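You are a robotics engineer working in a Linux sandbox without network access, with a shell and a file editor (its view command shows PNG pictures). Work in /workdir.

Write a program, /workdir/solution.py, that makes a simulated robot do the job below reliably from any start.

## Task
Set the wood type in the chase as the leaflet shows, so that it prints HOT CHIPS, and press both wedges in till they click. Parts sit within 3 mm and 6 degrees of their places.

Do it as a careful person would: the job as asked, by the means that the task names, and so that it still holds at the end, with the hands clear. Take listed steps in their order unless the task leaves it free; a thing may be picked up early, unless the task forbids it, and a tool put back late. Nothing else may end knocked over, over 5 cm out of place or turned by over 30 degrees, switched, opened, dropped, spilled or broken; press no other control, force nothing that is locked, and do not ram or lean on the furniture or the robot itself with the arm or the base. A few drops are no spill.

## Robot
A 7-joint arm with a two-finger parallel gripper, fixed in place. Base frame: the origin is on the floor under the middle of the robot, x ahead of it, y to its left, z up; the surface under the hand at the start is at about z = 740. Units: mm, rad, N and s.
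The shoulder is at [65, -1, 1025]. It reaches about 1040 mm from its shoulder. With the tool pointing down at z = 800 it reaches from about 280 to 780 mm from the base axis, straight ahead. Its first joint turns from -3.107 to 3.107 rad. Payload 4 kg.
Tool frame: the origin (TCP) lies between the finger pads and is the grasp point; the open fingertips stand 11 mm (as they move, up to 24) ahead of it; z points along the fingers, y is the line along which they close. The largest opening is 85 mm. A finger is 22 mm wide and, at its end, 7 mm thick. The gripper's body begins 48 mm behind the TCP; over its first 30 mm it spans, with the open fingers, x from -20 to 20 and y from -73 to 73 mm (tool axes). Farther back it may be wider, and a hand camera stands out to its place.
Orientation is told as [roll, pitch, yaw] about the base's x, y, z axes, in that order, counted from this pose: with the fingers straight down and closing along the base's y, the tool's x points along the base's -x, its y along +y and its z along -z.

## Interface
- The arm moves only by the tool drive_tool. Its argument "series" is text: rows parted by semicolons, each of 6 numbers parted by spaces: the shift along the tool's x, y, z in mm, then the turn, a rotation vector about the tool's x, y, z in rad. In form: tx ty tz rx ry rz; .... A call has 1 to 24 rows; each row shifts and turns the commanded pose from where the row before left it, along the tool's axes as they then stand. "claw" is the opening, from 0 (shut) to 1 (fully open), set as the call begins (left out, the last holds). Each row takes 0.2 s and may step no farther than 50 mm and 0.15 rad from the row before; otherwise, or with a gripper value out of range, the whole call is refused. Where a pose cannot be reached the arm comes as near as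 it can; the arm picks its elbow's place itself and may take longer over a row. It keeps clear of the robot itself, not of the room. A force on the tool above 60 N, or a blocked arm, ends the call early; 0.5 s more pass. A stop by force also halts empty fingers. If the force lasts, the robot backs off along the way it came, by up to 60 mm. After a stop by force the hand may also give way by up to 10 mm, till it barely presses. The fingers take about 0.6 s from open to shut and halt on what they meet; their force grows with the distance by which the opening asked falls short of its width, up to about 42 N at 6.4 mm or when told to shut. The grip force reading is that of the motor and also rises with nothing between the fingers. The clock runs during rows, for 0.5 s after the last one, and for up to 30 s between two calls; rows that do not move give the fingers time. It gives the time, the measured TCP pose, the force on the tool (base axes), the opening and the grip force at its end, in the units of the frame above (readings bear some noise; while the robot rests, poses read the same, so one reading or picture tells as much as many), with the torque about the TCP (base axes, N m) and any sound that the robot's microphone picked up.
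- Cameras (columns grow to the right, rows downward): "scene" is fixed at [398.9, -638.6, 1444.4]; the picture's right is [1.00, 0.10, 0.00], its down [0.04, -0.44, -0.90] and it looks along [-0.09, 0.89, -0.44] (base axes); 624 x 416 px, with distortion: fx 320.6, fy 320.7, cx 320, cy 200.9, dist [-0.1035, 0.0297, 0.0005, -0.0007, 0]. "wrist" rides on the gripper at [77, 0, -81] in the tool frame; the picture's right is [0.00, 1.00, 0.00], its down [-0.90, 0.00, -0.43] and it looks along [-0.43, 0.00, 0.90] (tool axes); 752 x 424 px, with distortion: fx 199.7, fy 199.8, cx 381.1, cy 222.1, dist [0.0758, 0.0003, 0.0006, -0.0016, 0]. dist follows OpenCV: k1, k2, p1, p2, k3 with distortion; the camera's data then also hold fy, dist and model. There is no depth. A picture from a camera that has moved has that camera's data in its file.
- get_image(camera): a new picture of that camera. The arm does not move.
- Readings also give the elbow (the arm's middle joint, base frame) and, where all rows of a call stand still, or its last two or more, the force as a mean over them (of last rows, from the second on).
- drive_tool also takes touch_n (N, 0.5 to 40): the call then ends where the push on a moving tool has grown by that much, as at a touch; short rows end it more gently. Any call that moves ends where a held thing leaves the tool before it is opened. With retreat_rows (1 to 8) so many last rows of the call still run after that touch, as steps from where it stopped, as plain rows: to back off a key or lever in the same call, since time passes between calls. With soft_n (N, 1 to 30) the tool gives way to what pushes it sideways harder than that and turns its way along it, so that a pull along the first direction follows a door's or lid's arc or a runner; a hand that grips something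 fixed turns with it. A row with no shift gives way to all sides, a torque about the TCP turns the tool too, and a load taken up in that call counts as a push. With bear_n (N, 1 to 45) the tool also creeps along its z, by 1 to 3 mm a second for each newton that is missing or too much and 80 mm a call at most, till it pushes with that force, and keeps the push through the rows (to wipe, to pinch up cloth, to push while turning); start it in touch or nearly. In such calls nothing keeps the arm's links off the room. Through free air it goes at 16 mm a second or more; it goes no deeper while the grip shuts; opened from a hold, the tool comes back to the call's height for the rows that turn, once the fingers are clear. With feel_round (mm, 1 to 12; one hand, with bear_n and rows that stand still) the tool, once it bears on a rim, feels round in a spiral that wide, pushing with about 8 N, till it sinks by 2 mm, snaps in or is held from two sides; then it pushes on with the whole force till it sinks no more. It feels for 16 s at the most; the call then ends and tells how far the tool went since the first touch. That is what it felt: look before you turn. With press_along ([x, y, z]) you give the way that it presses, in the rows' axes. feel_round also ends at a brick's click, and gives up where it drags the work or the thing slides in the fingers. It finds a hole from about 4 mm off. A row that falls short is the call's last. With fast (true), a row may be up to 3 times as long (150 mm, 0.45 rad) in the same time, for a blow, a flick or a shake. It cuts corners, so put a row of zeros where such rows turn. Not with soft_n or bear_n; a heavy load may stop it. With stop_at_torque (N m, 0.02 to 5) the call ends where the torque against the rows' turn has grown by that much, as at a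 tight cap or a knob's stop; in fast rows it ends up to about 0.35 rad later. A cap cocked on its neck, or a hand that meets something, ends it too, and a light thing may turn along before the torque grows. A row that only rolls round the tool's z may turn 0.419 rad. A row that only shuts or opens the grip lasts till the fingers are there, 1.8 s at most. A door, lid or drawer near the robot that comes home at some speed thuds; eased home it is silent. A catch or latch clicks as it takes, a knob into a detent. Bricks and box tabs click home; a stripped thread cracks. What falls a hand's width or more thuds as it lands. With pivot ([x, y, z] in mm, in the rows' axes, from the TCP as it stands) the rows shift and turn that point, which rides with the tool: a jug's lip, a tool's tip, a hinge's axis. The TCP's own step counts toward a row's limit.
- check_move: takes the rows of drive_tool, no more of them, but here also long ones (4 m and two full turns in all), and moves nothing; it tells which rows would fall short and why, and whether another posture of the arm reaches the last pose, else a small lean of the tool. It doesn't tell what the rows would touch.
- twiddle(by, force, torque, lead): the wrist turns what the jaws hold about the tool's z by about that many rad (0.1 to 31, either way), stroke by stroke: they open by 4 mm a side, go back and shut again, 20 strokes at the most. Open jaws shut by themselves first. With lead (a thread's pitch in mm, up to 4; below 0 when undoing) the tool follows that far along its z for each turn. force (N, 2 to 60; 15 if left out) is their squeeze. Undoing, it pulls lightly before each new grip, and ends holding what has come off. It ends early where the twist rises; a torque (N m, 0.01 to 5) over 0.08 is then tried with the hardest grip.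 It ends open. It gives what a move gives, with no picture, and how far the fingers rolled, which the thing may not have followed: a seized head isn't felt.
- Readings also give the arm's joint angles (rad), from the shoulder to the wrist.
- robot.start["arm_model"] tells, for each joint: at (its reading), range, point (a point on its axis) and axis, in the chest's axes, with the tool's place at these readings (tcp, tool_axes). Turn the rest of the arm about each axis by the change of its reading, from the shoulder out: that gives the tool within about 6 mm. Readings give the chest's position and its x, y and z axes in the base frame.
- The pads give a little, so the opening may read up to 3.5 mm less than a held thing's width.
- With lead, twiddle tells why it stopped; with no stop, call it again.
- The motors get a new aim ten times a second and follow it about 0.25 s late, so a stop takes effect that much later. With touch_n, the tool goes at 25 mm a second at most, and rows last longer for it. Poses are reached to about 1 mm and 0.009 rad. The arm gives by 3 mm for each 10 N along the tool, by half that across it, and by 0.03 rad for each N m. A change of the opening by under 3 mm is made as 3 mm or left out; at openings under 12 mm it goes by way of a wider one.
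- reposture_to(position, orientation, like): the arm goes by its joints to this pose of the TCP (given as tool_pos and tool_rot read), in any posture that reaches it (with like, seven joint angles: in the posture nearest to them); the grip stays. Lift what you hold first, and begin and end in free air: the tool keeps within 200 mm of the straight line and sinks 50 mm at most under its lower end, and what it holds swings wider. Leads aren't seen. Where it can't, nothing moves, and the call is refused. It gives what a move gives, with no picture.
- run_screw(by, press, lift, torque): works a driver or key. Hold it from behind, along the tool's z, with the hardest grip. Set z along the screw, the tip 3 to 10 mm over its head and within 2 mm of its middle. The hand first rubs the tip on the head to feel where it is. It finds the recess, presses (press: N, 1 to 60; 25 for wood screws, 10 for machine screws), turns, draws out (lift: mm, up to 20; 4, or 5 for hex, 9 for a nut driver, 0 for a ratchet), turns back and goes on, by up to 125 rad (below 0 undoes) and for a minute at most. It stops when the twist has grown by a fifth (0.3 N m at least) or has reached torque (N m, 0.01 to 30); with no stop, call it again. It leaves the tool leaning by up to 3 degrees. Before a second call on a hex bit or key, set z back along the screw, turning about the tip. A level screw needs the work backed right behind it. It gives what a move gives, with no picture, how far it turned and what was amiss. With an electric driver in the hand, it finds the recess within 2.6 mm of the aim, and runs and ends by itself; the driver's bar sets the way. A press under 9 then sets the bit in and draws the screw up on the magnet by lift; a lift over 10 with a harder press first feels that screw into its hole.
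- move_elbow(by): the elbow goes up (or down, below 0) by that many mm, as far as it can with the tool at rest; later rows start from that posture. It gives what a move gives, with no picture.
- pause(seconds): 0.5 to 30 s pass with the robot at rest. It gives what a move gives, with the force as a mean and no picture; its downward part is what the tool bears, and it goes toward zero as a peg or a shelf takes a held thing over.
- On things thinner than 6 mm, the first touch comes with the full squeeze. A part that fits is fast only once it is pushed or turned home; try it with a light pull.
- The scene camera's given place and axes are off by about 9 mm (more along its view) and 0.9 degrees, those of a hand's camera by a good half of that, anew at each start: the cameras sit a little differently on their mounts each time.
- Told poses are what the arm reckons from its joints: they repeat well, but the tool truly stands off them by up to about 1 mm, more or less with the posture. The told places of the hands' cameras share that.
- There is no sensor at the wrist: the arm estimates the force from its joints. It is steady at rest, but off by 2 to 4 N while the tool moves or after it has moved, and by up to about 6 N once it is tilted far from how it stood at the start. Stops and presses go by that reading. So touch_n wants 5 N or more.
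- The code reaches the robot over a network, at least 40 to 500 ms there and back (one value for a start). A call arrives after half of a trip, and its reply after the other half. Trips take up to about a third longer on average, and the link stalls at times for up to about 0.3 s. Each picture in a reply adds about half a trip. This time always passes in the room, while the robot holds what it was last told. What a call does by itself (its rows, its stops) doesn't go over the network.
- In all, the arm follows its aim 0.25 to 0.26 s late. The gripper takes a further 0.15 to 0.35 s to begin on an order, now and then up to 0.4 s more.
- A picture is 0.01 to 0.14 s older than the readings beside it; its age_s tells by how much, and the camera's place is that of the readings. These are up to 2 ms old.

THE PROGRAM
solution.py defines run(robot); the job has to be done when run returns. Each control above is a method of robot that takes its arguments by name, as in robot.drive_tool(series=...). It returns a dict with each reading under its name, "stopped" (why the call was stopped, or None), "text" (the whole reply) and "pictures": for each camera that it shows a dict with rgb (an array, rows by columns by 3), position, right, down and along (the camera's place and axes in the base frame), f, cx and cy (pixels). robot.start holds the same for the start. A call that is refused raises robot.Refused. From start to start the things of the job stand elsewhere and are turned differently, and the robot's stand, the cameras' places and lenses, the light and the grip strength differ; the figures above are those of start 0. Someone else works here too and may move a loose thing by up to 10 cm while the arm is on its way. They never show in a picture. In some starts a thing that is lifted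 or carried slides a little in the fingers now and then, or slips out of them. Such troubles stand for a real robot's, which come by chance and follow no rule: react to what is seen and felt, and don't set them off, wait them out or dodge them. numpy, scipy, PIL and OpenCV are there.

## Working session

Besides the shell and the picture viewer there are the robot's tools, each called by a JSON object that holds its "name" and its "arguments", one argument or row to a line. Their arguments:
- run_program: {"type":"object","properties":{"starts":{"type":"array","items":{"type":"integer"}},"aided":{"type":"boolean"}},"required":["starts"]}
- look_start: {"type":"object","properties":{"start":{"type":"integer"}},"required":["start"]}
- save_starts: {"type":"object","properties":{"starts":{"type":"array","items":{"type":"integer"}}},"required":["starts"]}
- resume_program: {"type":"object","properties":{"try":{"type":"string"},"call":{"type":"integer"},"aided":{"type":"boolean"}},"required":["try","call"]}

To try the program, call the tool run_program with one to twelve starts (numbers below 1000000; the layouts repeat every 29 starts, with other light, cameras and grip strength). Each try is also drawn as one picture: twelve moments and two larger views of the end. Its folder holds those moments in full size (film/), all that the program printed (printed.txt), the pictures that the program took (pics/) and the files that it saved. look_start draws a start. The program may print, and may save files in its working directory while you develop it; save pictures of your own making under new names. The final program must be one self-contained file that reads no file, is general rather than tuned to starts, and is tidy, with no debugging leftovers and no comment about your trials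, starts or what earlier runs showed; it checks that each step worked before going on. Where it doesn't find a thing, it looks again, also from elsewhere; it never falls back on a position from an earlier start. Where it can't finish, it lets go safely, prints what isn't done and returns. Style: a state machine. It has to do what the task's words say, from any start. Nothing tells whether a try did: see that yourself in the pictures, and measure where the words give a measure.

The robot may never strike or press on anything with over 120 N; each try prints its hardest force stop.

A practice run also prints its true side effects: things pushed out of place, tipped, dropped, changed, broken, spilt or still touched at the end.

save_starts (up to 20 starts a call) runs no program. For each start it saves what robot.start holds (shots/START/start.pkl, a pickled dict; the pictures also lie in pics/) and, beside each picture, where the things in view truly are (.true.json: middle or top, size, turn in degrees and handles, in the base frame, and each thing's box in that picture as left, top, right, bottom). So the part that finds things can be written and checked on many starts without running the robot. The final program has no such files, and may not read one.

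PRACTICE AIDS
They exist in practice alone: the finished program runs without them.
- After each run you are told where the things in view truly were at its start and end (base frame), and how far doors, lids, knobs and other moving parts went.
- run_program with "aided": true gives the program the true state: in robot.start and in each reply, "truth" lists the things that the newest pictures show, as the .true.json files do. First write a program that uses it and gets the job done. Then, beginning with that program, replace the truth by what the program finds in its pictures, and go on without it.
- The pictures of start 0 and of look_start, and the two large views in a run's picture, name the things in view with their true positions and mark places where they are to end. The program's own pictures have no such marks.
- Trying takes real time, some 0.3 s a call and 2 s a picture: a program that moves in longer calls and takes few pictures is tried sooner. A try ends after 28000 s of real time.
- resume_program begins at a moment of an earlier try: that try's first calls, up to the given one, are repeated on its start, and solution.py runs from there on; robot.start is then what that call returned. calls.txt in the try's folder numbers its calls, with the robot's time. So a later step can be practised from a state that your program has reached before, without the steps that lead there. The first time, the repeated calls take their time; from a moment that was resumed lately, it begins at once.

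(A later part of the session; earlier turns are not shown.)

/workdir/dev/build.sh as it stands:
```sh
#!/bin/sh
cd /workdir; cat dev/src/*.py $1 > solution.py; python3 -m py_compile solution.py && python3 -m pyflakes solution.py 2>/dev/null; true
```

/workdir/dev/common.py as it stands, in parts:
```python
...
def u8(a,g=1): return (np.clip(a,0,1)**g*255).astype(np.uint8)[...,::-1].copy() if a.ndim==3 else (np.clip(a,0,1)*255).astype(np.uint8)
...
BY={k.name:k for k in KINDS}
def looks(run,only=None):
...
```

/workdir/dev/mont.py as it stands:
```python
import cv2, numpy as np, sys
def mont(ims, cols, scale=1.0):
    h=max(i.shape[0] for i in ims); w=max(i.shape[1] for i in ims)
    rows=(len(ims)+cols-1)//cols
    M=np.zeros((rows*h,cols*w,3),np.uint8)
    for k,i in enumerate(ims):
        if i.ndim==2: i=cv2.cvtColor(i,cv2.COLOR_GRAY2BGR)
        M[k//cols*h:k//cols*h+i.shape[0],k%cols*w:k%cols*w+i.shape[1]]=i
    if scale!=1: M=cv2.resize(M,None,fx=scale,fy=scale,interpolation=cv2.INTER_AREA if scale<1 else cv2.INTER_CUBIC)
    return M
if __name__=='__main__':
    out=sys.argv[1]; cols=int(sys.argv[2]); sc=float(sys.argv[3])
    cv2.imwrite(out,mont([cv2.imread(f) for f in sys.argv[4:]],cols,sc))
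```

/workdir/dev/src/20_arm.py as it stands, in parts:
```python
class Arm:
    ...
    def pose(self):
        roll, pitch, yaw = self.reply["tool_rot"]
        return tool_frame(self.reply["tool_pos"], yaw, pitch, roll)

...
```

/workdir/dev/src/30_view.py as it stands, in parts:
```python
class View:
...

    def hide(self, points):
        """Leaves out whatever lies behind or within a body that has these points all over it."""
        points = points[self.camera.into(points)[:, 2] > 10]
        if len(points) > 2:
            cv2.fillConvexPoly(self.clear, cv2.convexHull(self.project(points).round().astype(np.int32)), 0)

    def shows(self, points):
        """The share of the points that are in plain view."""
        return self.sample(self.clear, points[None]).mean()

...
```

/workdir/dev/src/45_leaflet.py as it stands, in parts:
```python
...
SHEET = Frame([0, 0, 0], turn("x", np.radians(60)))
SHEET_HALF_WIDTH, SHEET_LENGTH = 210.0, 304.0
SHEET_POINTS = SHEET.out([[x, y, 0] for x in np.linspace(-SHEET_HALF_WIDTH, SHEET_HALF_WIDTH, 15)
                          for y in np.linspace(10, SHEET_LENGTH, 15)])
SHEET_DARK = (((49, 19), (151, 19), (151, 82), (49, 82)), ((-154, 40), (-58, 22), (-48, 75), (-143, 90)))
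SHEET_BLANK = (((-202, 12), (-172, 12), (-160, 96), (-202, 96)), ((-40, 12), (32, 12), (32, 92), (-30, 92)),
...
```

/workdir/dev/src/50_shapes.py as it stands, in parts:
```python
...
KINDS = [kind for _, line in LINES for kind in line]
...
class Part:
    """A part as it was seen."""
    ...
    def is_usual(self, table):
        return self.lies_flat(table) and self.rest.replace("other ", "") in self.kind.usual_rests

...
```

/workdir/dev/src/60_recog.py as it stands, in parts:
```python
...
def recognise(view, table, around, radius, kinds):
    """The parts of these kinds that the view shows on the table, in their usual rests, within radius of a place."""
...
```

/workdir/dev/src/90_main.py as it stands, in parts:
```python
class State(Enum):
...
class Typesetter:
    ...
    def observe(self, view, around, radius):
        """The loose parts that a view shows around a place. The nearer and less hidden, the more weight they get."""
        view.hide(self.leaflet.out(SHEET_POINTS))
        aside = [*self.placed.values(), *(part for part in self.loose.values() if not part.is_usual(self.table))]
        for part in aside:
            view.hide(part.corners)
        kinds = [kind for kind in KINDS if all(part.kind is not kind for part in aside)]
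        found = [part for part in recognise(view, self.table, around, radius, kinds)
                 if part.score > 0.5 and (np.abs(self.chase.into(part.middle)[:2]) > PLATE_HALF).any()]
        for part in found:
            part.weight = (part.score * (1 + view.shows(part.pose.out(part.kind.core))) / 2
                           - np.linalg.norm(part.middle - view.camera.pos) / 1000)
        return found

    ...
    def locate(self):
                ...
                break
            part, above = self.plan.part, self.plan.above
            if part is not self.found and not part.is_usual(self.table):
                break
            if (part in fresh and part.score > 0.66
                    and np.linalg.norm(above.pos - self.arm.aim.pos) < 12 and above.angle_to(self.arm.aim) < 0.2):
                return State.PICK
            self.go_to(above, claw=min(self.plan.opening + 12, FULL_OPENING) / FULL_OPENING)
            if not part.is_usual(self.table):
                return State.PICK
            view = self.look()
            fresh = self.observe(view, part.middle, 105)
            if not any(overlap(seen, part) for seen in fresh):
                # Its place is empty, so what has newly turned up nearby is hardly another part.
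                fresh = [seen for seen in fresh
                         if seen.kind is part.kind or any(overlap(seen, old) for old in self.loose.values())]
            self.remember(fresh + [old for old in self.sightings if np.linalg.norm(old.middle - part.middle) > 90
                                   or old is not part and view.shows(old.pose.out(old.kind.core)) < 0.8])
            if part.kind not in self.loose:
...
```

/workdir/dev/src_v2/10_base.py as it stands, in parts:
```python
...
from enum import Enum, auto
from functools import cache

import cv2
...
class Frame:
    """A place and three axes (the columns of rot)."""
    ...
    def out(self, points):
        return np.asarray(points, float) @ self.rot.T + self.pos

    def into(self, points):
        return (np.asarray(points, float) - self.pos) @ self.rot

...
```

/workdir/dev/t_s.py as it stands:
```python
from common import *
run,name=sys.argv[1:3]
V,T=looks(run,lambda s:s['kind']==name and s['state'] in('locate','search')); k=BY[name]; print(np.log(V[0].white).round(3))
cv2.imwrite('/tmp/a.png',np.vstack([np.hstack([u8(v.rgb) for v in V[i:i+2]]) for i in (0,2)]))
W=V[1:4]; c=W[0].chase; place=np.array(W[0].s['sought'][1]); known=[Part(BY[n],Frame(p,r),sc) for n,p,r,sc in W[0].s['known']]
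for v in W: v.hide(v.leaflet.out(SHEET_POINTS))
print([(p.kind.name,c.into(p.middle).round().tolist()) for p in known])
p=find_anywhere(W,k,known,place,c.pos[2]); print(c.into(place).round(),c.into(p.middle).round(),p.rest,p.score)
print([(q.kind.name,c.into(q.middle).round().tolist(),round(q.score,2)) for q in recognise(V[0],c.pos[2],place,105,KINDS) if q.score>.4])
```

{"name": "run_program", "arguments": {
  "starts": [1030,2002,2012,2013,2018,1025,1022,2011]
}}

```text
start 1030: the program ran to its end; ended at 688 s after 389 calls; force stops 0; side effects: none; picture: runs/020_start1030/film.png
truly, at the start (base frame, mm): chip picture block middle [165.0, 419.0, 752.0], turned -132.0 degrees; small letter t block middle [602.0, 342.0, 752.0], turned -141.0 degrees; small letter o block middle [301.0, 706.0, 752.0], turned -46.0 degrees; small letter h block middle [245.0, 436.0, 752.0], turned 144.0 degrees; large letter s block middle [683.0, 300.0, 752.0], turned -167.0 degrees; large letter p block middle [302.0, 324.0, 752.0], turned 33.0 degrees; large letter i block middle [480.0, 236.0, 752.0], turned 51.0 degrees; large letter h block middle [351.0, 658.0, 752.0], turned 25.0 degrees; large letter c block middle [506.0, 326.0, 752.0], turned -58.0 degrees; short wedge middle [392.0, 318.0, 748.0], turned 44.0 degrees; long wedge middle [394.0, 220.0, 748.0], turned 31.0 degrees
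truly, at the end (base frame, mm): chip picture block middle [384.0, 508.0, 760.0], turned -45.0 degrees; small letter t block middle [418.0, 475.0, 760.0], turned -45.0 degrees; small letter o block middle [435.0, 458.0, 760.0], turned 135.0 degrees; small letter h block middle [455.0, 438.0, 760.0], turned 135.0 degrees; large letter s block middle [333.0, 486.0, 760.0], turned 135.0 degrees; large letter p block middle [354.0, 464.0, 760.0], turned -46.0 degrees; large letter i block middle [372.0, 447.0, 760.0], turned 135.0 degrees; large letter h block middle [392.0, 428.0, 760.0], turned 135.0 degrees; large letter c block middle [416.0, 403.0, 760.0], turned -45.0 degrees; short wedge middle [471.0, 422.0, 765.0], turned -45.0 degrees; long wedge middle [434.0, 385.0, 765.0], turned -45.0 degrees; title type leaflet middle [558.0, 681.0, 873.0], turned -43.0 degrees; proof card middle [744.0, 397.0, 741.0], turned -52.0 degrees; tube lid middle [46.0, 668.0, 748.0], turned -45.0 degrees; tube lid middle [108.0, 730.0, 748.0], turned -45.0 degrees
INSERT: the arm was stopped on its way (stopped in row 8: the held thing left the tool; the commanded pose is now the measured one)
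The type is set and both wedges have clicked.

start 2002: the program ran to its end; ended at 753 s after 348 calls; force stops 0; side effects: none; picture: runs/020_start2002/film.png
truly, at the start (base frame, mm): chip picture block middle [232.0, 501.0, 752.0], turned 77.0 degrees; small letter t block middle [636.0, 392.0, 752.0], turned 95.0 degrees; small letter o block middle [388.0, 604.0, 752.0], turned -99.0 degrees; small letter h block middle [283.0, 772.0, 752.0], turned -53.0 degrees; large letter s block middle [515.0, 245.0, 752.0], turned 95.0 degrees; large letter p block middle [462.0, 531.0, 752.0], turned -132.0 degrees; large letter i block middle [628.0, 287.0, 752.0], turned 143.0 degrees; large letter h block middle [219.0, 600.0, 752.0], turned 131.0 degrees; large letter c block middle [427.0, 123.0, 752.0], turned -68.0 degrees; short wedge middle [109.0, 541.0, 748.0], turned -142.0 degrees; long wedge middle [548.0, 350.0, 748.0], turned 52.0 degrees
truly, at the end (base frame, mm): chip picture block middle [385.0, 508.0, 760.0], turned -45.0 degrees; small letter t block middle [418.0, 474.0, 760.0], turned -45.0 degrees; small letter o block middle [436.0, 457.0, 760.0], turned -45.0 degrees; small letter h block middle [455.0, 437.0, 760.0], turned -45.0 degrees; large letter s block middle [333.0, 486.0, 760.0], turned 135.0 degrees; large letter p block middle [354.0, 465.0, 760.0], turned -45.0 degrees; large letter i block middle [372.0, 447.0, 760.0], turned 135.0 degrees; large letter h block middle [391.0, 428.0, 760.0], turned 135.0 degrees; large letter c block middle [416.0, 403.0, 760.0], turned -45.0 degrees; short wedge middle [471.0, 422.0, 765.0], turned -45.0 degrees; long wedge middle [434.0, 385.0, 765.0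], turned -45.0 degrees; title type leaflet middle [547.0, 665.0, 873.0], turned -48.0 degrees; proof card middle [744.0, 397.0, 741.0], turned -52.0 degrees; tube lid middle [46.0, 668.0, 748.0], turned -45.0 degrees; tube lid middle [108.0, 730.0, 748.0], turned -45.0 degrees
SET_DOWN: the arm was stopped on its way (stopped in row 3: the held thing left the tool; the commanded pose is now the measured one)
The type is set and both wedges have clicked.

start 2012: the program ran to its end; ended at 734 s after 360 calls; force stops 0; side effects: none; picture: runs/020_start2012/film.png
truly, at the start (base frame, mm): chip picture block middle [447.0, 264.0, 752.0], turned -137.0 degrees; small letter t block middle [350.0, 283.0, 752.0], turned -124.0 degrees; small letter o block middle [297.0, 411.0, 752.0], turned 61.0 degrees; small letter h block middle [279.0, 636.0, 752.0], turned -163.0 degrees; large letter s block middle [552.0, 324.0, 752.0], turned 63.0 degrees; large letter p block middle [198.0, 382.0, 752.0], turned -33.0 degrees; large letter i block middle [284.0, 334.0, 752.0], turned 75.0 degrees; large letter h block middle [179.0, 499.0, 752.0], turned 56.0 degrees; large letter c block middle [609.0, 357.0, 752.0], turned -53.0 degrees; short wedge middle [160.0, 749.0, 748.0], turned -91.0 degrees; long wedge middle [560.0, 427.0, 748.0], turned -147.0 degrees
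truly, at the end (base frame, mm): chip picture block middle [349.0, 544.0, 760.0], turned -45.0 degrees; small letter t block middle [383.0, 510.0, 760.0], turned -45.0 degrees; small letter o block middle [400.0, 492.0, 760.0], turned 135.0 degrees; small letter h block middle [420.0, 473.0, 760.0], turned 135.0 degrees; large letter s block middle [298.0, 522.0, 760.0], turned 135.0 degrees; large letter p block middle [319.0, 500.0, 760.0], turned -46.0 degrees; large letter i block middle [337.0, 482.0, 760.0], turned 135.0 degrees; large letter h block middle [357.0, 463.0, 760.0], turned 135.0 degrees; large letter c block middle [381.0, 438.0, 760.0], turned -45.0 degrees; short wedge middle [435.0, 457.0, 765.0], turned 135.0 degrees; long wedge middle [398.0, 420.0, 765.0], turned -45.0 degrees; title type leaflet middle [477.0, 725.0, 873.0], turned -48.0 degrees; tube lid middle [10.0, 704.0, 748.0], turned -45.0 degrees; tube lid middle [73.0, 766.0, 748.0], turned -45.0 degrees
SET_DOWN: the arm was stopped on its way (stopped in row 24: the held thing left the tool; the commanded pose is now the measured one)
The type is set and both wedges have clicked.

start 2013: the program ran to its end; ended at 1052 s after 377 calls; force stops 0; side effects: none; picture: runs/020_start2013/film.png
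truly, at the start (base frame, mm): chip picture block middle [271.0, 413.0, 752.0], turned 79.0 degrees; small letter t block middle [422.0, 379.0, 752.0], turned 21.0 degrees; small letter o block middle [245.0, 613.0, 752.0], turned -176.0 degrees; small letter h block middle [461.0, 284.0, 752.0], turned -174.0 degrees; large letter s block middle [346.0, 344.0, 752.0], turned -141.0 degrees; large letter p block middle [373.0, 631.0, 752.0], turned 129.0 degrees; large letter i block middle [709.0, 362.0, 752.0], turned 154.0 degrees; large letter h block middle [383.0, 807.0, 752.0], turned 116.0 degrees; large letter c block middle [622.0, 344.0, 752.0], turned -121.0 degrees; short wedge middle [510.0, 538.0, 748.0], turned 105.0 degrees; long wedge middle [140.0, 536.0, 748.0], turned -84.0 degrees; tube lid middle [19.0, 641.0, 748.0], turned -45.0 degrees; tube lid middle [81.0, 704.0, 748.0], turned -45.0 degrees; fake chip stack middle [-37.0, 698.0, 758.0], turned -45.0 degrees
truly, at the end (base frame, mm): chip picture block middle [419.0, 543.0, 760.0], turned -45.0 degrees; small letter t block middle [453.0, 510.0, 760.0], turned -45.0 degrees; small letter o block middle [471.0, 491.0, 760.0], turned 135.0 degrees; small letter h block middle [490.0, 472.0, 760.0], turned 135.0 degrees; large letter s block middle [346.0, 344.0, 752.0], turned -141.0 degrees; large letter p block middle [373.0, 631.0, 752.0], turned 129.0 degrees; large letter i block middle [709.0, 362.0, 752.0], turned 154.0 degrees; large letter h block middle [383.0, 807.0, 752.0], turned 116.0 degrees; large letter c block middle [622.0, 344.0, 752.0], turned -121.0 degrees; short wedge middle [510.0, 538.0, 748.0], turned 105.0 degrees; long wedge middle [140.0, 536.0, 748.0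], turned -84.0 degrees; title type leaflet middle [606.0, 655.0, 873.0], turned -47.0 degrees; proof card middle [779.0, 433.0, 741.0], turned -52.0 degrees; tube lid middle [81.0, 704.0, 748.0], turned -45.0 degrees; tube lid middle [144.0, 766.0, 748.0], turned -45.0 degrees
Not done: short wedge, large S, large P, large I, large H, large C, long wedge

start 2018: the program ran to its end; ended at 606 s after 341 calls; force stops 0; side effects: none; picture: runs/020_start2018/film.png
truly, at the start (base frame, mm): chip picture block middle [299.0, 352.0, 752.0], turned -50.0 degrees; small letter t block middle [300.0, 426.0, 752.0], turned 3.0 degrees; small letter o block middle [338.0, 633.0, 752.0], turned 54.0 degrees; small letter h block middle [256.0, 459.0, 752.0], turned -90.0 degrees; large letter s block middle [403.0, 267.0, 752.0], turned -50.0 degrees; large letter p block middle [251.0, 560.0, 752.0], turned -24.0 degrees; large letter i block middle [507.0, 212.0, 752.0], turned 165.0 degrees; large letter h block middle [116.0, 527.0, 752.0], turned 9.0 degrees; large letter c block middle [646.0, 260.0, 752.0], turned -128.0 degrees; short wedge middle [366.0, 767.0, 748.0], turned 176.0 degrees; long wedge middle [163.0, 405.0, 748.0], turned 142.0 degrees; tube lid middle [19.0, 571.0, 748.0], turned -45.0 degrees; tube lid middle [81.0, 633.0, 748.0], turned -45.0 degrees; tube lid middle [144.0, 695.0, 748.0], turned -45.0 degrees; fake chip stack middle [-37.0, 627.0, 758.0], turned -45.0 degrees; fake chip stack middle [25.0, 689.0, 758.0], turned -45.0 degrees
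truly, at the end (base frame, mm): chip picture block middle [420.0, 473.0, 760.0], turned -45.0 degrees; small letter t block middle [453.0, 440.0, 760.0], turned -45.0 degrees; small letter o block middle [470.0, 422.0, 760.0], turned 135.0 degrees; small letter h block middle [490.0, 402.0, 760.0], turned -45.0 degrees; large letter s block middle [368.0, 451.0, 760.0], turned -45.0 degrees; large letter p block middle [389.0, 429.0, 760.0], turned -45.0 degrees; large letter i block middle [408.0, 412.0, 760.0], turned 135.0 degrees; large letter h block middle [427.0, 392.0, 760.0], turned -45.0 degrees; large letter c block middle [452.0, 367.0, 760.0], turned -45.0 degrees; short wedge middle [506.0, 386.0, 765.0], turned -45.0 degrees; long wedge middle [469.0, 350.0, 765.0], turned -45.0 degrees; title type leaflet middle [599.0, 620.0, 873.0], turned -41.0 degrees; proof card middle [779.0, 362.0, 741.0], turned -52.0 degrees; tube lid middle [81.0, 633.0, 748.0], turned -45.0 degrees; tube lid middle [144.0, 695.0, 748.0], turned -45.0 degrees
INSERT: the arm was stopped on its way (stopped in row 10: the held thing left the tool; the commanded pose is now the measured one)
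The type is set and both wedges have clicked.

start 1025: the program ran to its end; ended at 530 s after 298 calls; force stops 0; side effects: none; picture: runs/020_start1025/film.png
truly, at the start (base frame, mm): chip picture block middle [242.0, 407.0, 752.0], turned 164.0 degrees; small letter t block middle [502.0, 273.0, 752.0], turned -38.0 degrees; small letter o block middle [241.0, 836.0, 752.0], turned 90.0 degrees; small letter h block middle [254.0, 653.0, 752.0], turned 50.0 degrees; large letter s block middle [215.0, 512.0, 752.0], turned 67.0 degrees; large letter p block middle [143.0, 451.0, 752.0], turned 162.0 degrees; large letter i block middle [339.0, 292.0, 752.0], turned 167.0 degrees; large letter h block middle [475.0, 509.0, 752.0], turned -133.0 degrees; large letter c block middle [640.0, 364.0, 752.0], turned -139.0 degrees; short wedge middle [96.0, 519.0, 748.0], turned 19.0 degrees; long wedge middle [138.0, 603.0, 748.0], turned -58.0 degrees; tube lid middle [-52.0, 641.0, 748.0], turned -45.0 degrees
truly, at the end (base frame, mm): chip picture block middle [349.0, 544.0, 760.0], turned -45.0 degrees; small letter t block middle [382.0, 511.0, 760.0], turned -45.0 degrees; small letter o block middle [401.0, 492.0, 760.0], turned -45.0 degrees; small letter h block middle [420.0, 473.0, 760.0], turned 135.0 degrees; large letter s block middle [297.0, 521.0, 760.0], turned 135.0 degrees; large letter p block middle [319.0, 500.0, 760.0], turned -45.0 degrees; large letter i block middle [336.0, 482.0, 760.0], turned 135.0 degrees; large letter h block middle [356.0, 463.0, 760.0], turned -45.0 degrees; large letter c block middle [381.0, 438.0, 760.0], turned -45.0 degrees; short wedge middle [435.0, 457.0, 765.0],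 turned -45.0 degrees; long wedge middle [398.0, 420.0, 765.0], turned -45.0 degrees; title type leaflet middle [530.0, 672.0, 873.0], turned -46.0 degrees; proof card middle [709.0, 433.0, 741.0], turned -52.0 degrees; tube lid middle [11.0, 704.0, 748.0], turned -45.0 degrees; tube lid middle [73.0, 766.0, 748.0], turned -45.0 degrees
The type is set and both wedges have clicked.

start 1022: the program ran to its end; ended at 469 s after 296 calls; force stops 0; side effects: none; picture: runs/020_start1022/film.png
truly, at the start (base frame, mm): chip picture block middle [232.0, 470.0, 752.0], turned -82.0 degrees; small letter t block middle [520.0, 212.0, 752.0], turned 25.0 degrees; small letter o block middle [380.0, 611.0, 752.0], turned -17.0 degrees; small letter h block middle [144.0, 561.0, 752.0], turned 180.0 degrees; large letter s block middle [335.0, 329.0, 752.0], turned -109.0 degrees; large letter p block middle [120.0, 447.0, 752.0], turned 78.0 degrees; large letter i block middle [569.0, 447.0, 752.0], turned -122.0 degrees; large letter h block middle [615.0, 368.0, 752.0], turned -116.0 degrees; large letter c block middle [495.0, 54.0, 752.0], turned -79.0 degrees; short wedge middle [255.0, 584.0, 748.0], turned 11.0 degrees; long wedge middle [288.0, 398.0, 748.0], turned 104.0 degrees; tube lid middle [19.0, 571.0, 748.0], turned -45.0 degrees; fake chip stack middle [-38.0, 627.0, 758.0], turned -45.0 degrees; tube lid middle [81.0, 633.0, 748.0], turned -45.0 degrees
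truly, at the end (base frame, mm): chip picture block middle [420.0, 473.0, 760.0], turned -45.0 degrees; small letter t block middle [453.0, 440.0, 760.0], turned -45.0 degrees; small letter o block middle [471.0, 422.0, 760.0], turned -45.0 degrees; small letter h block middle [490.0, 403.0, 760.0], turned 135.0 degrees; large letter s block middle [368.0, 451.0, 760.0], turned -45.0 degrees; large letter p block middle [389.0, 429.0, 760.0], turned -45.0 degrees; large letter i block middle [407.0, 412.0, 760.0], turned -45.0 degrees; large letter h block middle [427.0, 392.0, 760.0], turned -45.0 degrees; large letter c block middle [452.0, 367.0, 760.0], turned -45.0 degrees; short wedge middle [506.0, 387.0, 765.0], turned -45.0 degrees; long wedge middle [469.0, 350.0, 765.0], turned -45.0 degrees; title type leaflet middle [571.0, 662.0, 873.0], turned -47.0 degrees; proof card middle [779.0, 362.0, 741.0], turned -52.0 degrees; tube lid middle [81.0, 633.0, 748.0], turned -45.0 degrees; tube lid middle [143.0, 695.0, 748.0], turned -45.0 degrees
The type is set and both wedges have clicked.

start 2011: the program ran to its end; ended at 679 s after 358 calls; force stops 0; side effects: none; picture: runs/020_start2011/film.png
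truly, at the start (base frame, mm): chip picture block middle [242.0, 407.0, 752.0], turned 164.0 degrees; small letter t block middle [502.0, 273.0, 752.0], turned -38.0 degrees; small letter o block middle [241.0, 836.0, 752.0], turned 90.0 degrees; small letter h block middle [253.0, 653.0, 752.0], turned 50.0 degrees; large letter s block middle [215.0, 512.0, 752.0], turned 67.0 degrees; large letter p block middle [142.0, 451.0, 752.0], turned 162.0 degrees; large letter i block middle [339.0, 293.0, 752.0], turned 167.0 degrees; large letter h block middle [475.0, 509.0, 752.0], turned -133.0 degrees; large letter c block middle [640.0, 364.0, 752.0], turned -139.0 degrees; short wedge middle [96.0, 519.0, 748.0], turned 19.0 degrees; long wedge middle [138.0, 604.0, 748.0], turned -58.0 degrees; tube lid middle [-52.0, 641.0, 748.0], turned -45.0 degrees
truly, at the end (base frame, mm): chip picture block middle [348.0, 544.0, 760.0], turned -45.0 degrees; small letter t block middle [382.0, 511.0, 760.0], turned -45.0 degrees; small letter o block middle [400.0, 492.0, 760.0], turned -45.0 degrees; small letter h block middle [419.0, 473.0, 760.0], turned 135.0 degrees; large letter s block middle [298.0, 522.0, 760.0], turned 135.0 degrees; large letter p block middle [319.0, 500.0, 760.0], turned -45.0 degrees; large letter i block middle [336.0, 483.0, 760.0], turned 135.0 degrees; large letter h block middle [356.0, 464.0, 760.0], turned -45.0 degrees; large letter c block middle [381.0, 438.0, 760.0], turned -45.0 degrees; short wedge middle [435.0, 457.0, 765.0], turned -45.0 degrees; long wedge middle [398.0, 420.0, 765.0], turned -45.0 degrees; title type leaflet middle [530.0, 672.0, 873.0], turned -46.0 degrees; proof card middle [708.0, 433.0, 741.0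], turned -52.0 degrees; tube lid middle [10.0, 704.0, 748.0], turned -45.0 degrees; tube lid middle [73.0, 766.0, 748.0], turned -45.0 degrees
INSERT: the arm was stopped on its way (stopped in row 18: the held thing left the tool; the commanded pose is now the measured one)
SET_DOWN: the arm was stopped on its way (stopped in row 15: the held thing left the tool; the commanded pose is now the measured one)
The type is set and both wedges have clicked.
```

```bash
cd /workdir; python3 dev/b2.py 020 | cut -c1-170; grep -v "^  [0-9]* t" runs/020_start2013/log.txt | sed -n '1,22p' | cut -c1-170;  grep -v "^  [0-9]* t" runs/020_start2013/log.txt | grep -A70 "LOCATE short wedge" | head -70 | cut -c1-170
```

```text
== 020_start1022 {'SURVEY': 1, 'PICK': 16, 'SEARCH': 0, 'ADJUST': 1, 'RECOVER': 0} low 0.87 end -0.6 -0.3 -0.4 -0.4 -0.7 -0.5 -1.2 -1.8 0.0 0.0 -0.6
== 020_start1025 {'SURVEY': 1, 'PICK': 16, 'SEARCH': 0, 'ADJUST': 1, 'RECOVER': 0} low 0.83 end -1.1 -1.1 -0.1 -0.3 -0.7 -1.0 -1.5 -1.0 -0.6 0.1 -0.7
== 020_start1030 {'SURVEY': 1, 'PICK': 20, 'SEARCH': 4, 'ADJUST': 1, 'RECOVER': 1} low 0.81 end -0.4 -0.9 -1.0 -0.9 -0.6 -0.3 -0.7 -0.7 -0.4 -0.3 -0.6
    (row 8: the held thing left the tool)
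== 020_start2002 {'SURVEY': 1, 'PICK': 19, 'SEARCH': 2, 'ADJUST': 2, 'RECOVER': 1} low 0.84 end 0.2 0.8 0.6 0.4 -0.3 -0.2 -0.4 -1.1 -0.7 0.0 -0.3
    (row 3: the held thing left the tool)
== 020_start2011 {'SURVEY': 2, 'PICK': 19, 'SEARCH': 3, 'ADJUST': 2, 'RECOVER': 2} low 0.81 end -0.0 -0.2 0.1 -0.2 -0.5 0.2 -0.4 -0.8 -0.9 0.5 -0.4
    (row 18: the held thing left the tool)
    (row 15: the held thing left the tool)
== 020_start2012 {'SURVEY': 1, 'PICK': 19, 'SEARCH': 2, 'ADJUST': 2, 'RECOVER': 1} low 0.87 end 0.5 0.6 0.4 0.4 -0.3 0.0 -0.4 1.2 0.5 0.5 -0.2
    (row 24: the held thing left the tool)
== 020_start2013 {'SURVEY': 1, 'PICK': 4, 'SEARCH': 27, 'ADJUST': 0, 'RECOVER': 0} low 0.88 end -0.0 0.0 0.7 0.3
== 020_start2018 {'SURVEY': 1, 'PICK': 19, 'SEARCH': 2, 'ADJUST': 3, 'RECOVER': 1} low 0.83 end -0.5 -0.8 -1.1 0.2 -0.6 -0.4 -0.9 -0.4 -0.6 0.6 -0.7
    (row 10: the held thing left the tool)
STRAIGHTEN None
FIND_CHASE None
CALIBRATE None
 chase [431.88 488.2  740.19] -45.16 [ 3.96 -1.04 10.59 -0.84 -0.17  0.69]
SURVEY None
 leaflet [  2. 142.   0.] -46.9 0.86 suspects [[268.0, 218.0]]
   short wedge other side [20. 89.] 0.97 0.67
   long wedge other side [-240. -174.] 0.97 0.66
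   large C upright [237.  33.] 0.92 0.66
   small O upright [-221.  -45.] 0.87 0.59
   large P upright [-143.   58.] 0.86 0.58
   large S upright [  42. -164.] 0.9 0.58
   picture block upright [ -60. -168.] 0.86 0.56
   small T upright [ 70. -85.] 0.85 0.55
   small H upright [ 165. -125.] 0.81 0.51
   large H upright [-260.  189.] 0.77 0.46
   large I upright [286. 106.] 0.74 0.46
 cpu 24.2
CHOOSE None
LOCATE picture block
 plan picture block upright insert pitch 0.0 score 0.92 [ -60.1 -167.4   11.4] room 8.0
 cpu 3.6
LOCATE short wedge
SEARCH short wedge
 found short wedge other side [20,90,8] tilt 91 yaw -82 sc 1.00  ->CHOOSE
 cpu 9.6
CHOOSE short wedge
LOCATE short wedge
SEARCH short wedge
 found short wedge other side [20,90,8] tilt 91 yaw -94 sc 1.00  ->CHOOSE
 cpu 9.8
CHOOSE short wedge
LOCATE short wedge
SEARCH short wedge
 found short wedge other side [20,90,8] tilt 91 yaw -81 sc 1.00  ->CHOOSE
 cpu 10.8
CHOOSE short wedge
LOCATE short wedge
SEARCH short wedge
 found short wedge other side [20,90,8] tilt 91 yaw -82 sc 1.00  ->CHOOSE
 cpu 11.2
CHOOSE short wedge
LOCATE short wedge
SEARCH short wedge
 found short wedge other side [20,90,7] tilt 91 yaw -69 sc 1.00  ->CHOOSE
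 cpu 10.9
CHOOSE short wedge
LOCATE short wedge
SEARCH short wedge
 found short wedge other side [20,90,8] tilt 91 yaw -75 sc 1.00  ->CHOOSE
 cpu 10.1
CHOOSE short wedge
LOCATE short wedge
SEARCH short wedge
 found short wedge other side [20,90,8] tilt 91 yaw -76 sc 1.00  ->CHOOSE
 cpu 11.0
CHOOSE short wedge
LOCATE short wedge
SEARCH short wedge
 found short wedge other side [20,90,8] tilt 91 yaw -76 sc 1.00  ->CHOOSE
 cpu 10.5
CHOOSE short wedge
LOCATE short wedge
SEARCH short wedge
 found short wedge other side [20,90,8] tilt 91 yaw -80 sc 1.00  ->CHOOSE
 cpu 12.3
CHOOSE short wedge
LOCATE short wedge
SEARCH short wedge
 found short wedge other side [20,90,8] tilt 91 yaw -72 sc 1.00  ->CHOOSE
 cpu 14.1
CHOOSE short wedge
LOCATE short wedge
SEARCH short wedge
 found short wedge other side [20,90,8] tilt 91 yaw -73 sc 1.00  ->CHOOSE
 cpu 12.8
CHOOSE short wedge
LOCATE short wedge
SEARCH short wedge
 found short wedge other side [20,90,7] tilt 91 yaw -92 sc 1.00  ->CHOOSE
 cpu 11.5
CHOOSE short wedge
LOCATE short wedge
SEARCH short wedge
 found short wedge other side [20,90,8] tilt 91 yaw -80 sc 1.00  ->CHOOSE
 cpu 16.1
CHOOSE short wedge
LOCATE short wedge
SEARCH short wedge
 found short wedge other side [20,90,8] tilt 91 yaw -74 sc 1.00  ->CHOOSE
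 cpu 11.7
CHOOSE short wedge
```

```bash
cd /workdir; grep -A42 "LOCATE short wedge" runs/020_start2013/log.txt | head -44 | cut -c1-190; for d in runs/01[0-6]*start12; do echo $d; grep -A3 "plan short wedge" $d/log.txt | grep plan; grep leaflet $d/log.txt; done
```

```text
LOCATE short wedge
  125 t254 rows6 cl0.65 at[20.2,89.2,73.7] miss[20.2,134.2,-51.4] rpy[-0.2,0.0,-120.5] F[-0.9,0.1,0.9] w55.1 j[1.4,-0.4]   
  126 t255 rows1  at[19.6,89.3,68.1] miss[-0.2,0.3,-5.8] rpy[-0.2,0.0,-120.4] F[-0.4,-0.1,0.3] w55.1 j[1.4,-0.4]   
  128 t256 rows1 cl0.65 at[19.7,89.5,68.4] miss[0.0,0.4,-0.2] rpy[-0.2,0.0,-120.5] F[-0.4,-0.3,0.1] w55.1 j[1.4,-0.4]   
SEARCH short wedge
  130 t258 rows1  at[19.8,90.3,73.6] miss[0.3,0.5,5.0] rpy[-0.2,0.0,-120.5] F[-1.1,0.3,-0.3] w55.1 j[1.4,-0.4]   
  131 t263 rows22 cl1 at[10.9,79.3,134.1] miss[-8.7,-10.6,60.2] rpy[-0.1,-8.6,27.9] F[-0.8,1.2,1.1] w85.3 j[1.4,1.9]   
  133 t268 rows19 cl1 at[27.5,67.3,133.1] miss[16.2,-12.3,-1.0] rpy[0.0,8.7,-84.8] F[-1.3,1.1,1.6] w85.3 j[1.2,0.3]   
  135 t273 rows19 cl1 at[39.4,82.3,133.4] miss[12.5,14.6,-0.1] rpy[0.0,-8.5,162.8] F[-1.6,1.3,0.3] w85.3 j[1.5,-1.6]   
 found short wedge other side [20,90,8] tilt 91 yaw -82 sc 1.00  ->CHOOSE
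 cpu 9.6
CHOOSE short wedge
LOCATE short wedge
  137 t287 rows13 cl0.65 at[18.4,89.7,74.9] miss[-21.4,7.5,-59.1] rpy[0.1,0.1,-120.3] F[-0.5,1.3,1.1] w55.1 j[1.5,-0.4]   
  138 t288 rows1  at[20.3,90.0,68.6] miss[0.8,0.3,-5.5] rpy[0.1,0.1,-120.4] F[-0.8,0.8,1.1] w55.1 j[1.4,-0.4]   
SEARCH short wedge
  140 t290 rows1  at[20.1,89.5,73.8] miss[0.3,-0.2,5.1] rpy[0.1,0.1,-120.4] F[-0.6,0.5,0.5] w55.1 j[1.4,-0.4]   
  141 t295 rows22 cl1 at[6.5,81.7,133.7] miss[-13.3,-8.0,59.7] rpy[0.1,-8.5,28.3] F[-1.6,0.6,0.4] w85.3 j[1.4,2.0]   
  143 t300 rows19 cl1 at[21.0,71.3,133.9] miss[14.8,-11.0,-0.1] rpy[-0.2,8.2,-84.3] F[-0.6,-0.0,0.8] w85.3 j[1.2,0.3]   
  145 t305 rows19 cl1 at[33.9,85.1,134.7] miss[12.4,14.2,1.1] rpy[0.2,-8.3,163.2] F[-0.8,-0.3,0.2] w85.3 j[1.5,-1.6]   
 found short wedge other side [20,90,8] tilt 91 yaw -94 sc 1.00  ->CHOOSE
 cpu 9.8
CHOOSE short wedge
LOCATE short wedge
  147 t318 rows13 cl0.65 at[18.8,89.9,73.1] miss[-15.5,4.7,-61.1] rpy[0.1,0.0,-120.2] F[-1.6,0.4,1.3] w55.1 j[1.5,-0.4]   
  148 t319 rows1  at[19.6,90.2,68.6] miss[-0.1,0.4,-5.2] rpy[0.0,0.0,-120.4] F[-0.9,0.6,2.2] w55.1 j[1.4,-0.4]   
SEARCH short wedge
  150 t320 rows1  at[19.9,90.1,74.2] miss[0.1,0.3,5.5] rpy[0.0,0.1,-120.4] F[0.4,0.9,0.6] w55.1 j[1.5,-0.4]   
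  151 t325 rows22 cl1 at[6.1,81.7,134.3] miss[-13.7,-8.1,60.3] rpy[0.0,-8.6,28.4] F[-0.5,-0.5,0.3] w85.3 j[1.4,2.0]   
  153 t330 rows19 cl1 at[22.1,71.0,133.0] miss[15.9,-11.3,-1.1] rpy[0.0,8.6,-84.6] F[-0.5,0.1,0.2] w85.3 j[1.2,0.3]   
  155 t335 rows19 cl1 at[33.6,85.7,134.5] miss[11.9,14.9,1.0] rpy[0.2,-8.5,163.1] F[-1.3,-0.6,0.7] w85.3 j[1.5,-1.6]   
 found short wedge other side [20,90,8] tilt 91 yaw -81 sc 1.00  ->CHOOSE
 cpu 10.8
CHOOSE short wedge
LOCATE short wedge
  157 t350 rows13 cl0.65 at[19.1,89.2,73.9] miss[-15.3,3.8,-60.3] rpy[0.0,0.2,-120.2] F[-0.4,0.5,1.9] w55.1 j[1.5,-0.4]   
  158 t351 rows1  at[19.6,90.4,68.5] miss[-0.1,0.8,-5.5] rpy[0.1,0.0,-120.3] F[-1.1,-0.4,0.0] w55.1 j[1.5,-0.4]   
SEARCH short wedge
  160 t352 rows1  at[20.1,90.1,73.7] miss[0.2,0.3,5.0] rpy[0.1,0.0,-120.3] F[-0.4,0.3,0.2] w55.1 j[1.5,-0.4]   
  161 t357 rows22 cl1 at[6.8,82.3,133.7] miss[-13.1,-7.5,59.8] rpy[0.1,-8.4,28.1] F[-1.5,0.2,0.2] w85.3 j[1.4,2.0]   
  163 t362 rows19 cl1 at[21.2,70.9,134.0] miss[14.9,-11.5,-0.0] rpy[0.0,8.4,-84.4] F[-1.4,0.1,0.8] w85.3 j[1.2,0.3]   
  165 t367 rows19 cl1 at[35.4,84.7,133.5] miss[13.8,13.9,-0.1] rpy[0.1,-8.8,163.1] F[-0.2,-0.2,1.3] w85.3 j[1.5,-1.6]   
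 found short wedge other side [20,90,8] tilt 91 yaw -82 sc 1.00  ->CHOOSE
 cpu 11.2
runs/010_start12
 plan short wedge other side shift pitch 0.15 score 0.92 [19.7 89.7  8. ] room 2.7
 plan short wedge side tip pitch 0.85 score 0.97 [ -61.  -139.3    8. ] room 8.0
 plan short wedge other side shift pitch 0 score 0.93 [   6.6 -140.5    8. ] room 8.0
 plan short wedge side tip pitch 0.95 score 0.96 [   0.2 -142.5    8. ] room 8.0
 plan short wedge upright insert pitch 0.0 score 0.99 [  -2.2 -140.4   17. ] room 8.0
 leaflet [  2. 142.   0.] -46.8 0.87 suspects [[285.0, 106.0], [266.0, 218.0], [208.0, 224.0], [196.0, 271.0]]
```

```bash
cd /workdir/dev; cat > t_s2.py <<'E'
from common import *
V,T=looks('020_start2013',lambda s:s['kind']=='short wedge' and s['state'] in('locate',) and s['n']<150)
print([(v.n,v.state) for v in V])
for v in V[:4]:
    c=v.chase; known={n:Part(BY[n],Frame(p,r),sc) for n,p,r,sc in v.s['known']}; w=known['short wedge']
    v.hide(v.leaflet.out(SHEET_POINTS))
    for n in ('picture block','small T','small O','small H'): v.hide(known[n].corners)
    print(v.n,v.shows(w.pose.out(w.kind.core)),[(q.kind.name,c.into(q.middle).round().tolist(),round(q.score,2)) for q in recognise(v,c.pos[2],w.middle,105,KINDS)])
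cv2.imwrite('/tmp/a.png',np.hstack([u8(v.rgb*(0.6+0.4*v.clear[...,None])) for v in V[:2]]))
E
python3 t_s2.py
```

```text
[(127, 'locate'), (129, 'locate'), (139, 'locate'), (149, 'locate')]
127 0.041666666666666664 []
129 0.041666666666666664 []
139 0.041666666666666664 []
149 0.0 []
```

View /tmp/a.png

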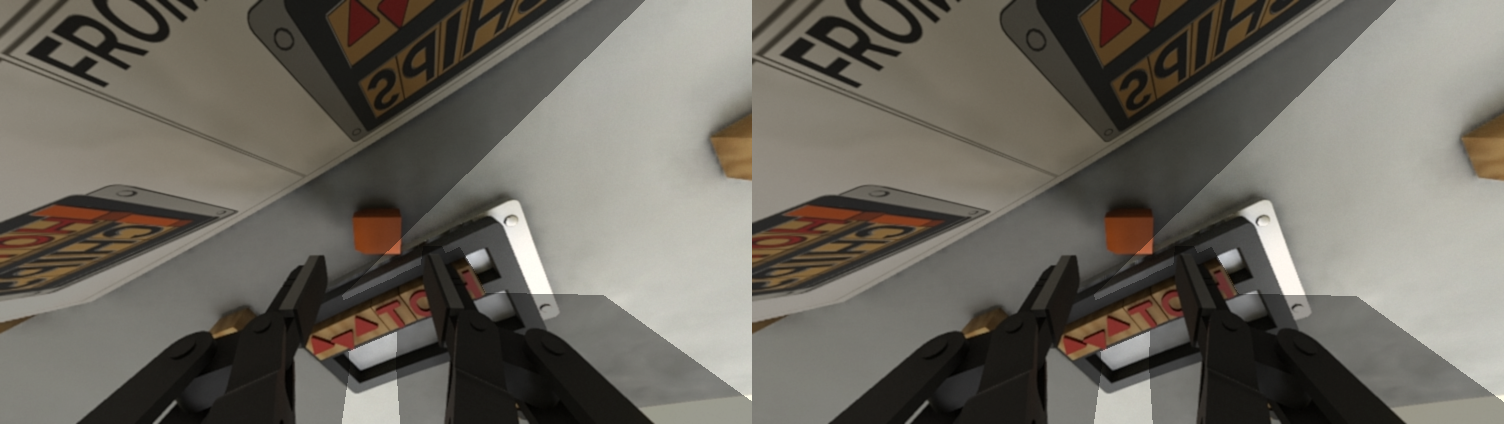

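```bash
cd /workdir; python3 - <<'E'
p='dev/src/30_view.py'; s=open(p).read()
a=s.index('    def hide(self, points):'); b=s.index('    def shows(self, points):')
s=s[:a]+'''    @cached_property
    def rays(self):
        """The direction in which each pixel looks, as a column in the camera's axes."""
        pixels = np.indices(self.grey.shape)[::-1].reshape(2, -1).T
        flat = cv2.undistortPoints(((pixels - self.centre) / self.focal)[:, None], np.eye(3), self.dist)[:, 0]
        return np.vstack([flat.T, np.ones(len(flat))])

    def hide(self, frame, corners):
        """Leaves out the pixels that look at a box, given by its corners in a frame."""
        eye, rays = frame.into(self.camera.pos), frame.rot.T @ self.camera.rot @ self.rays
        one, other = ((limit - eye)[:, None] / rays for limit in (corners.min(0), corners.max(0)))
        hits = np.maximum(one, other).min(0) > np.minimum(one, other).max(0).clip(0)
        self.clear[hits.reshape(self.clear.shape)] = 0

'''+s[b:]
open(p,'w').write(s)
p='dev/src/10_base.py'; s=open(p).read()
s=s.replace('from functools import cache\n','from functools import cache, cached_property\n'); open(p,'w').write(s)
p='dev/src/45_leaflet.py'; s=open(p).read()
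a=s.index('SHEET_POINTS'); b=s.index('SHEET_DARK =')
s=s[:a]+'SHEET_CORNERS = np.array([[-SHEET_HALF_WIDTH, 10, -1], [SHEET_HALF_WIDTH, SHEET_LENGTH, 0]])\n'+s[b:]; open(p,'w').write(s)
p='dev/src/90_main.py'; s=open(p).read()
s=s.replace('hide(self.leaflet.out(SHEET_POINTS))','hide(self.leaflet * SHEET, SHEET_CORNERS)').replace('view.hide(part.corners)','view.hide(part.pose, part.kind.box)')
s=s.replace('''            if not part.is_usual(self.table):
                return State.PICK
''','''            # What search after search has found is taken, though the look from above may not confirm it.
            trusted = part is self.found and part.score > 0.7 and self.visits[State.SEARCH, self.kind] > 3
            if trusted or not part.is_usual(self.table):
                return State.PICK
''')
open(p,'w').write(s)
for p in ('dev/t_s.py','dev/t_s2.py'):
    s=open(p).read().replace('hide(v.leaflet.out(SHEET_POINTS))','hide(v.leaflet*SHEET,SHEET_CORNERS)').replace('v.hide(known[n].corners)','v.hide(known[n].pose,known[n].kind.box)'); open(p,'w').write(s)
E
cd dev; cat >> t_s2.py <<'E'
t=time.time(); [v.hide(v.leaflet*SHEET,SHEET_CORNERS) for _ in range(10)]; print((time.time()-t)/10)
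E
python3 t_s2.py; grep -n SHEET_POINTS src/*
```

```text
[(127, 'locate'), (129, 'locate'), (139, 'locate'), (149, 'locate')]
127 1.0 [('short wedge', [20.0, 90.0, 8.0], np.float32(0.99)), ('short wedge', [24.0, 94.0, 17.0], np.float32(0.88))]
129 1.0 [('short wedge', [20.0, 90.0, 8.0], np.float32(0.99)), ('short wedge', [24.0, 94.0, 17.0], np.float32(0.88))]
139 1.0 [('short wedge', [20.0, 90.0, 8.0], np.float32(0.99)), ('short wedge', [24.0, 94.0, 17.0], np.float32(0.88))]
149 1.0 [('short wedge', [20.0, 90.0, 8.0], np.float32(0.98)), ('short wedge', [24.0, 94.0, 17.0], np.float32(0.88))]
0.006100320816040039
```

View /tmp/a.png

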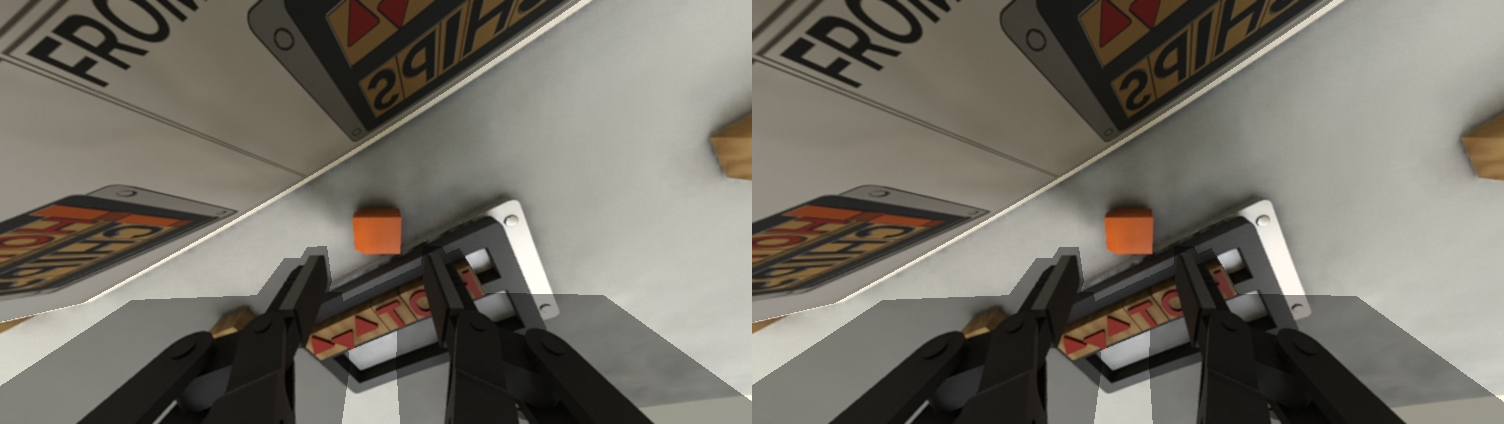

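```bash
cd /workdir; dev/build.sh; awk 'length>120{print FILENAME": "FNR}' solution.py; dev/build.sh dev/hook_log.py; rm -rf dev/src_v3; cp -r dev/src dev/src_v3
```

```text
(no output)
```

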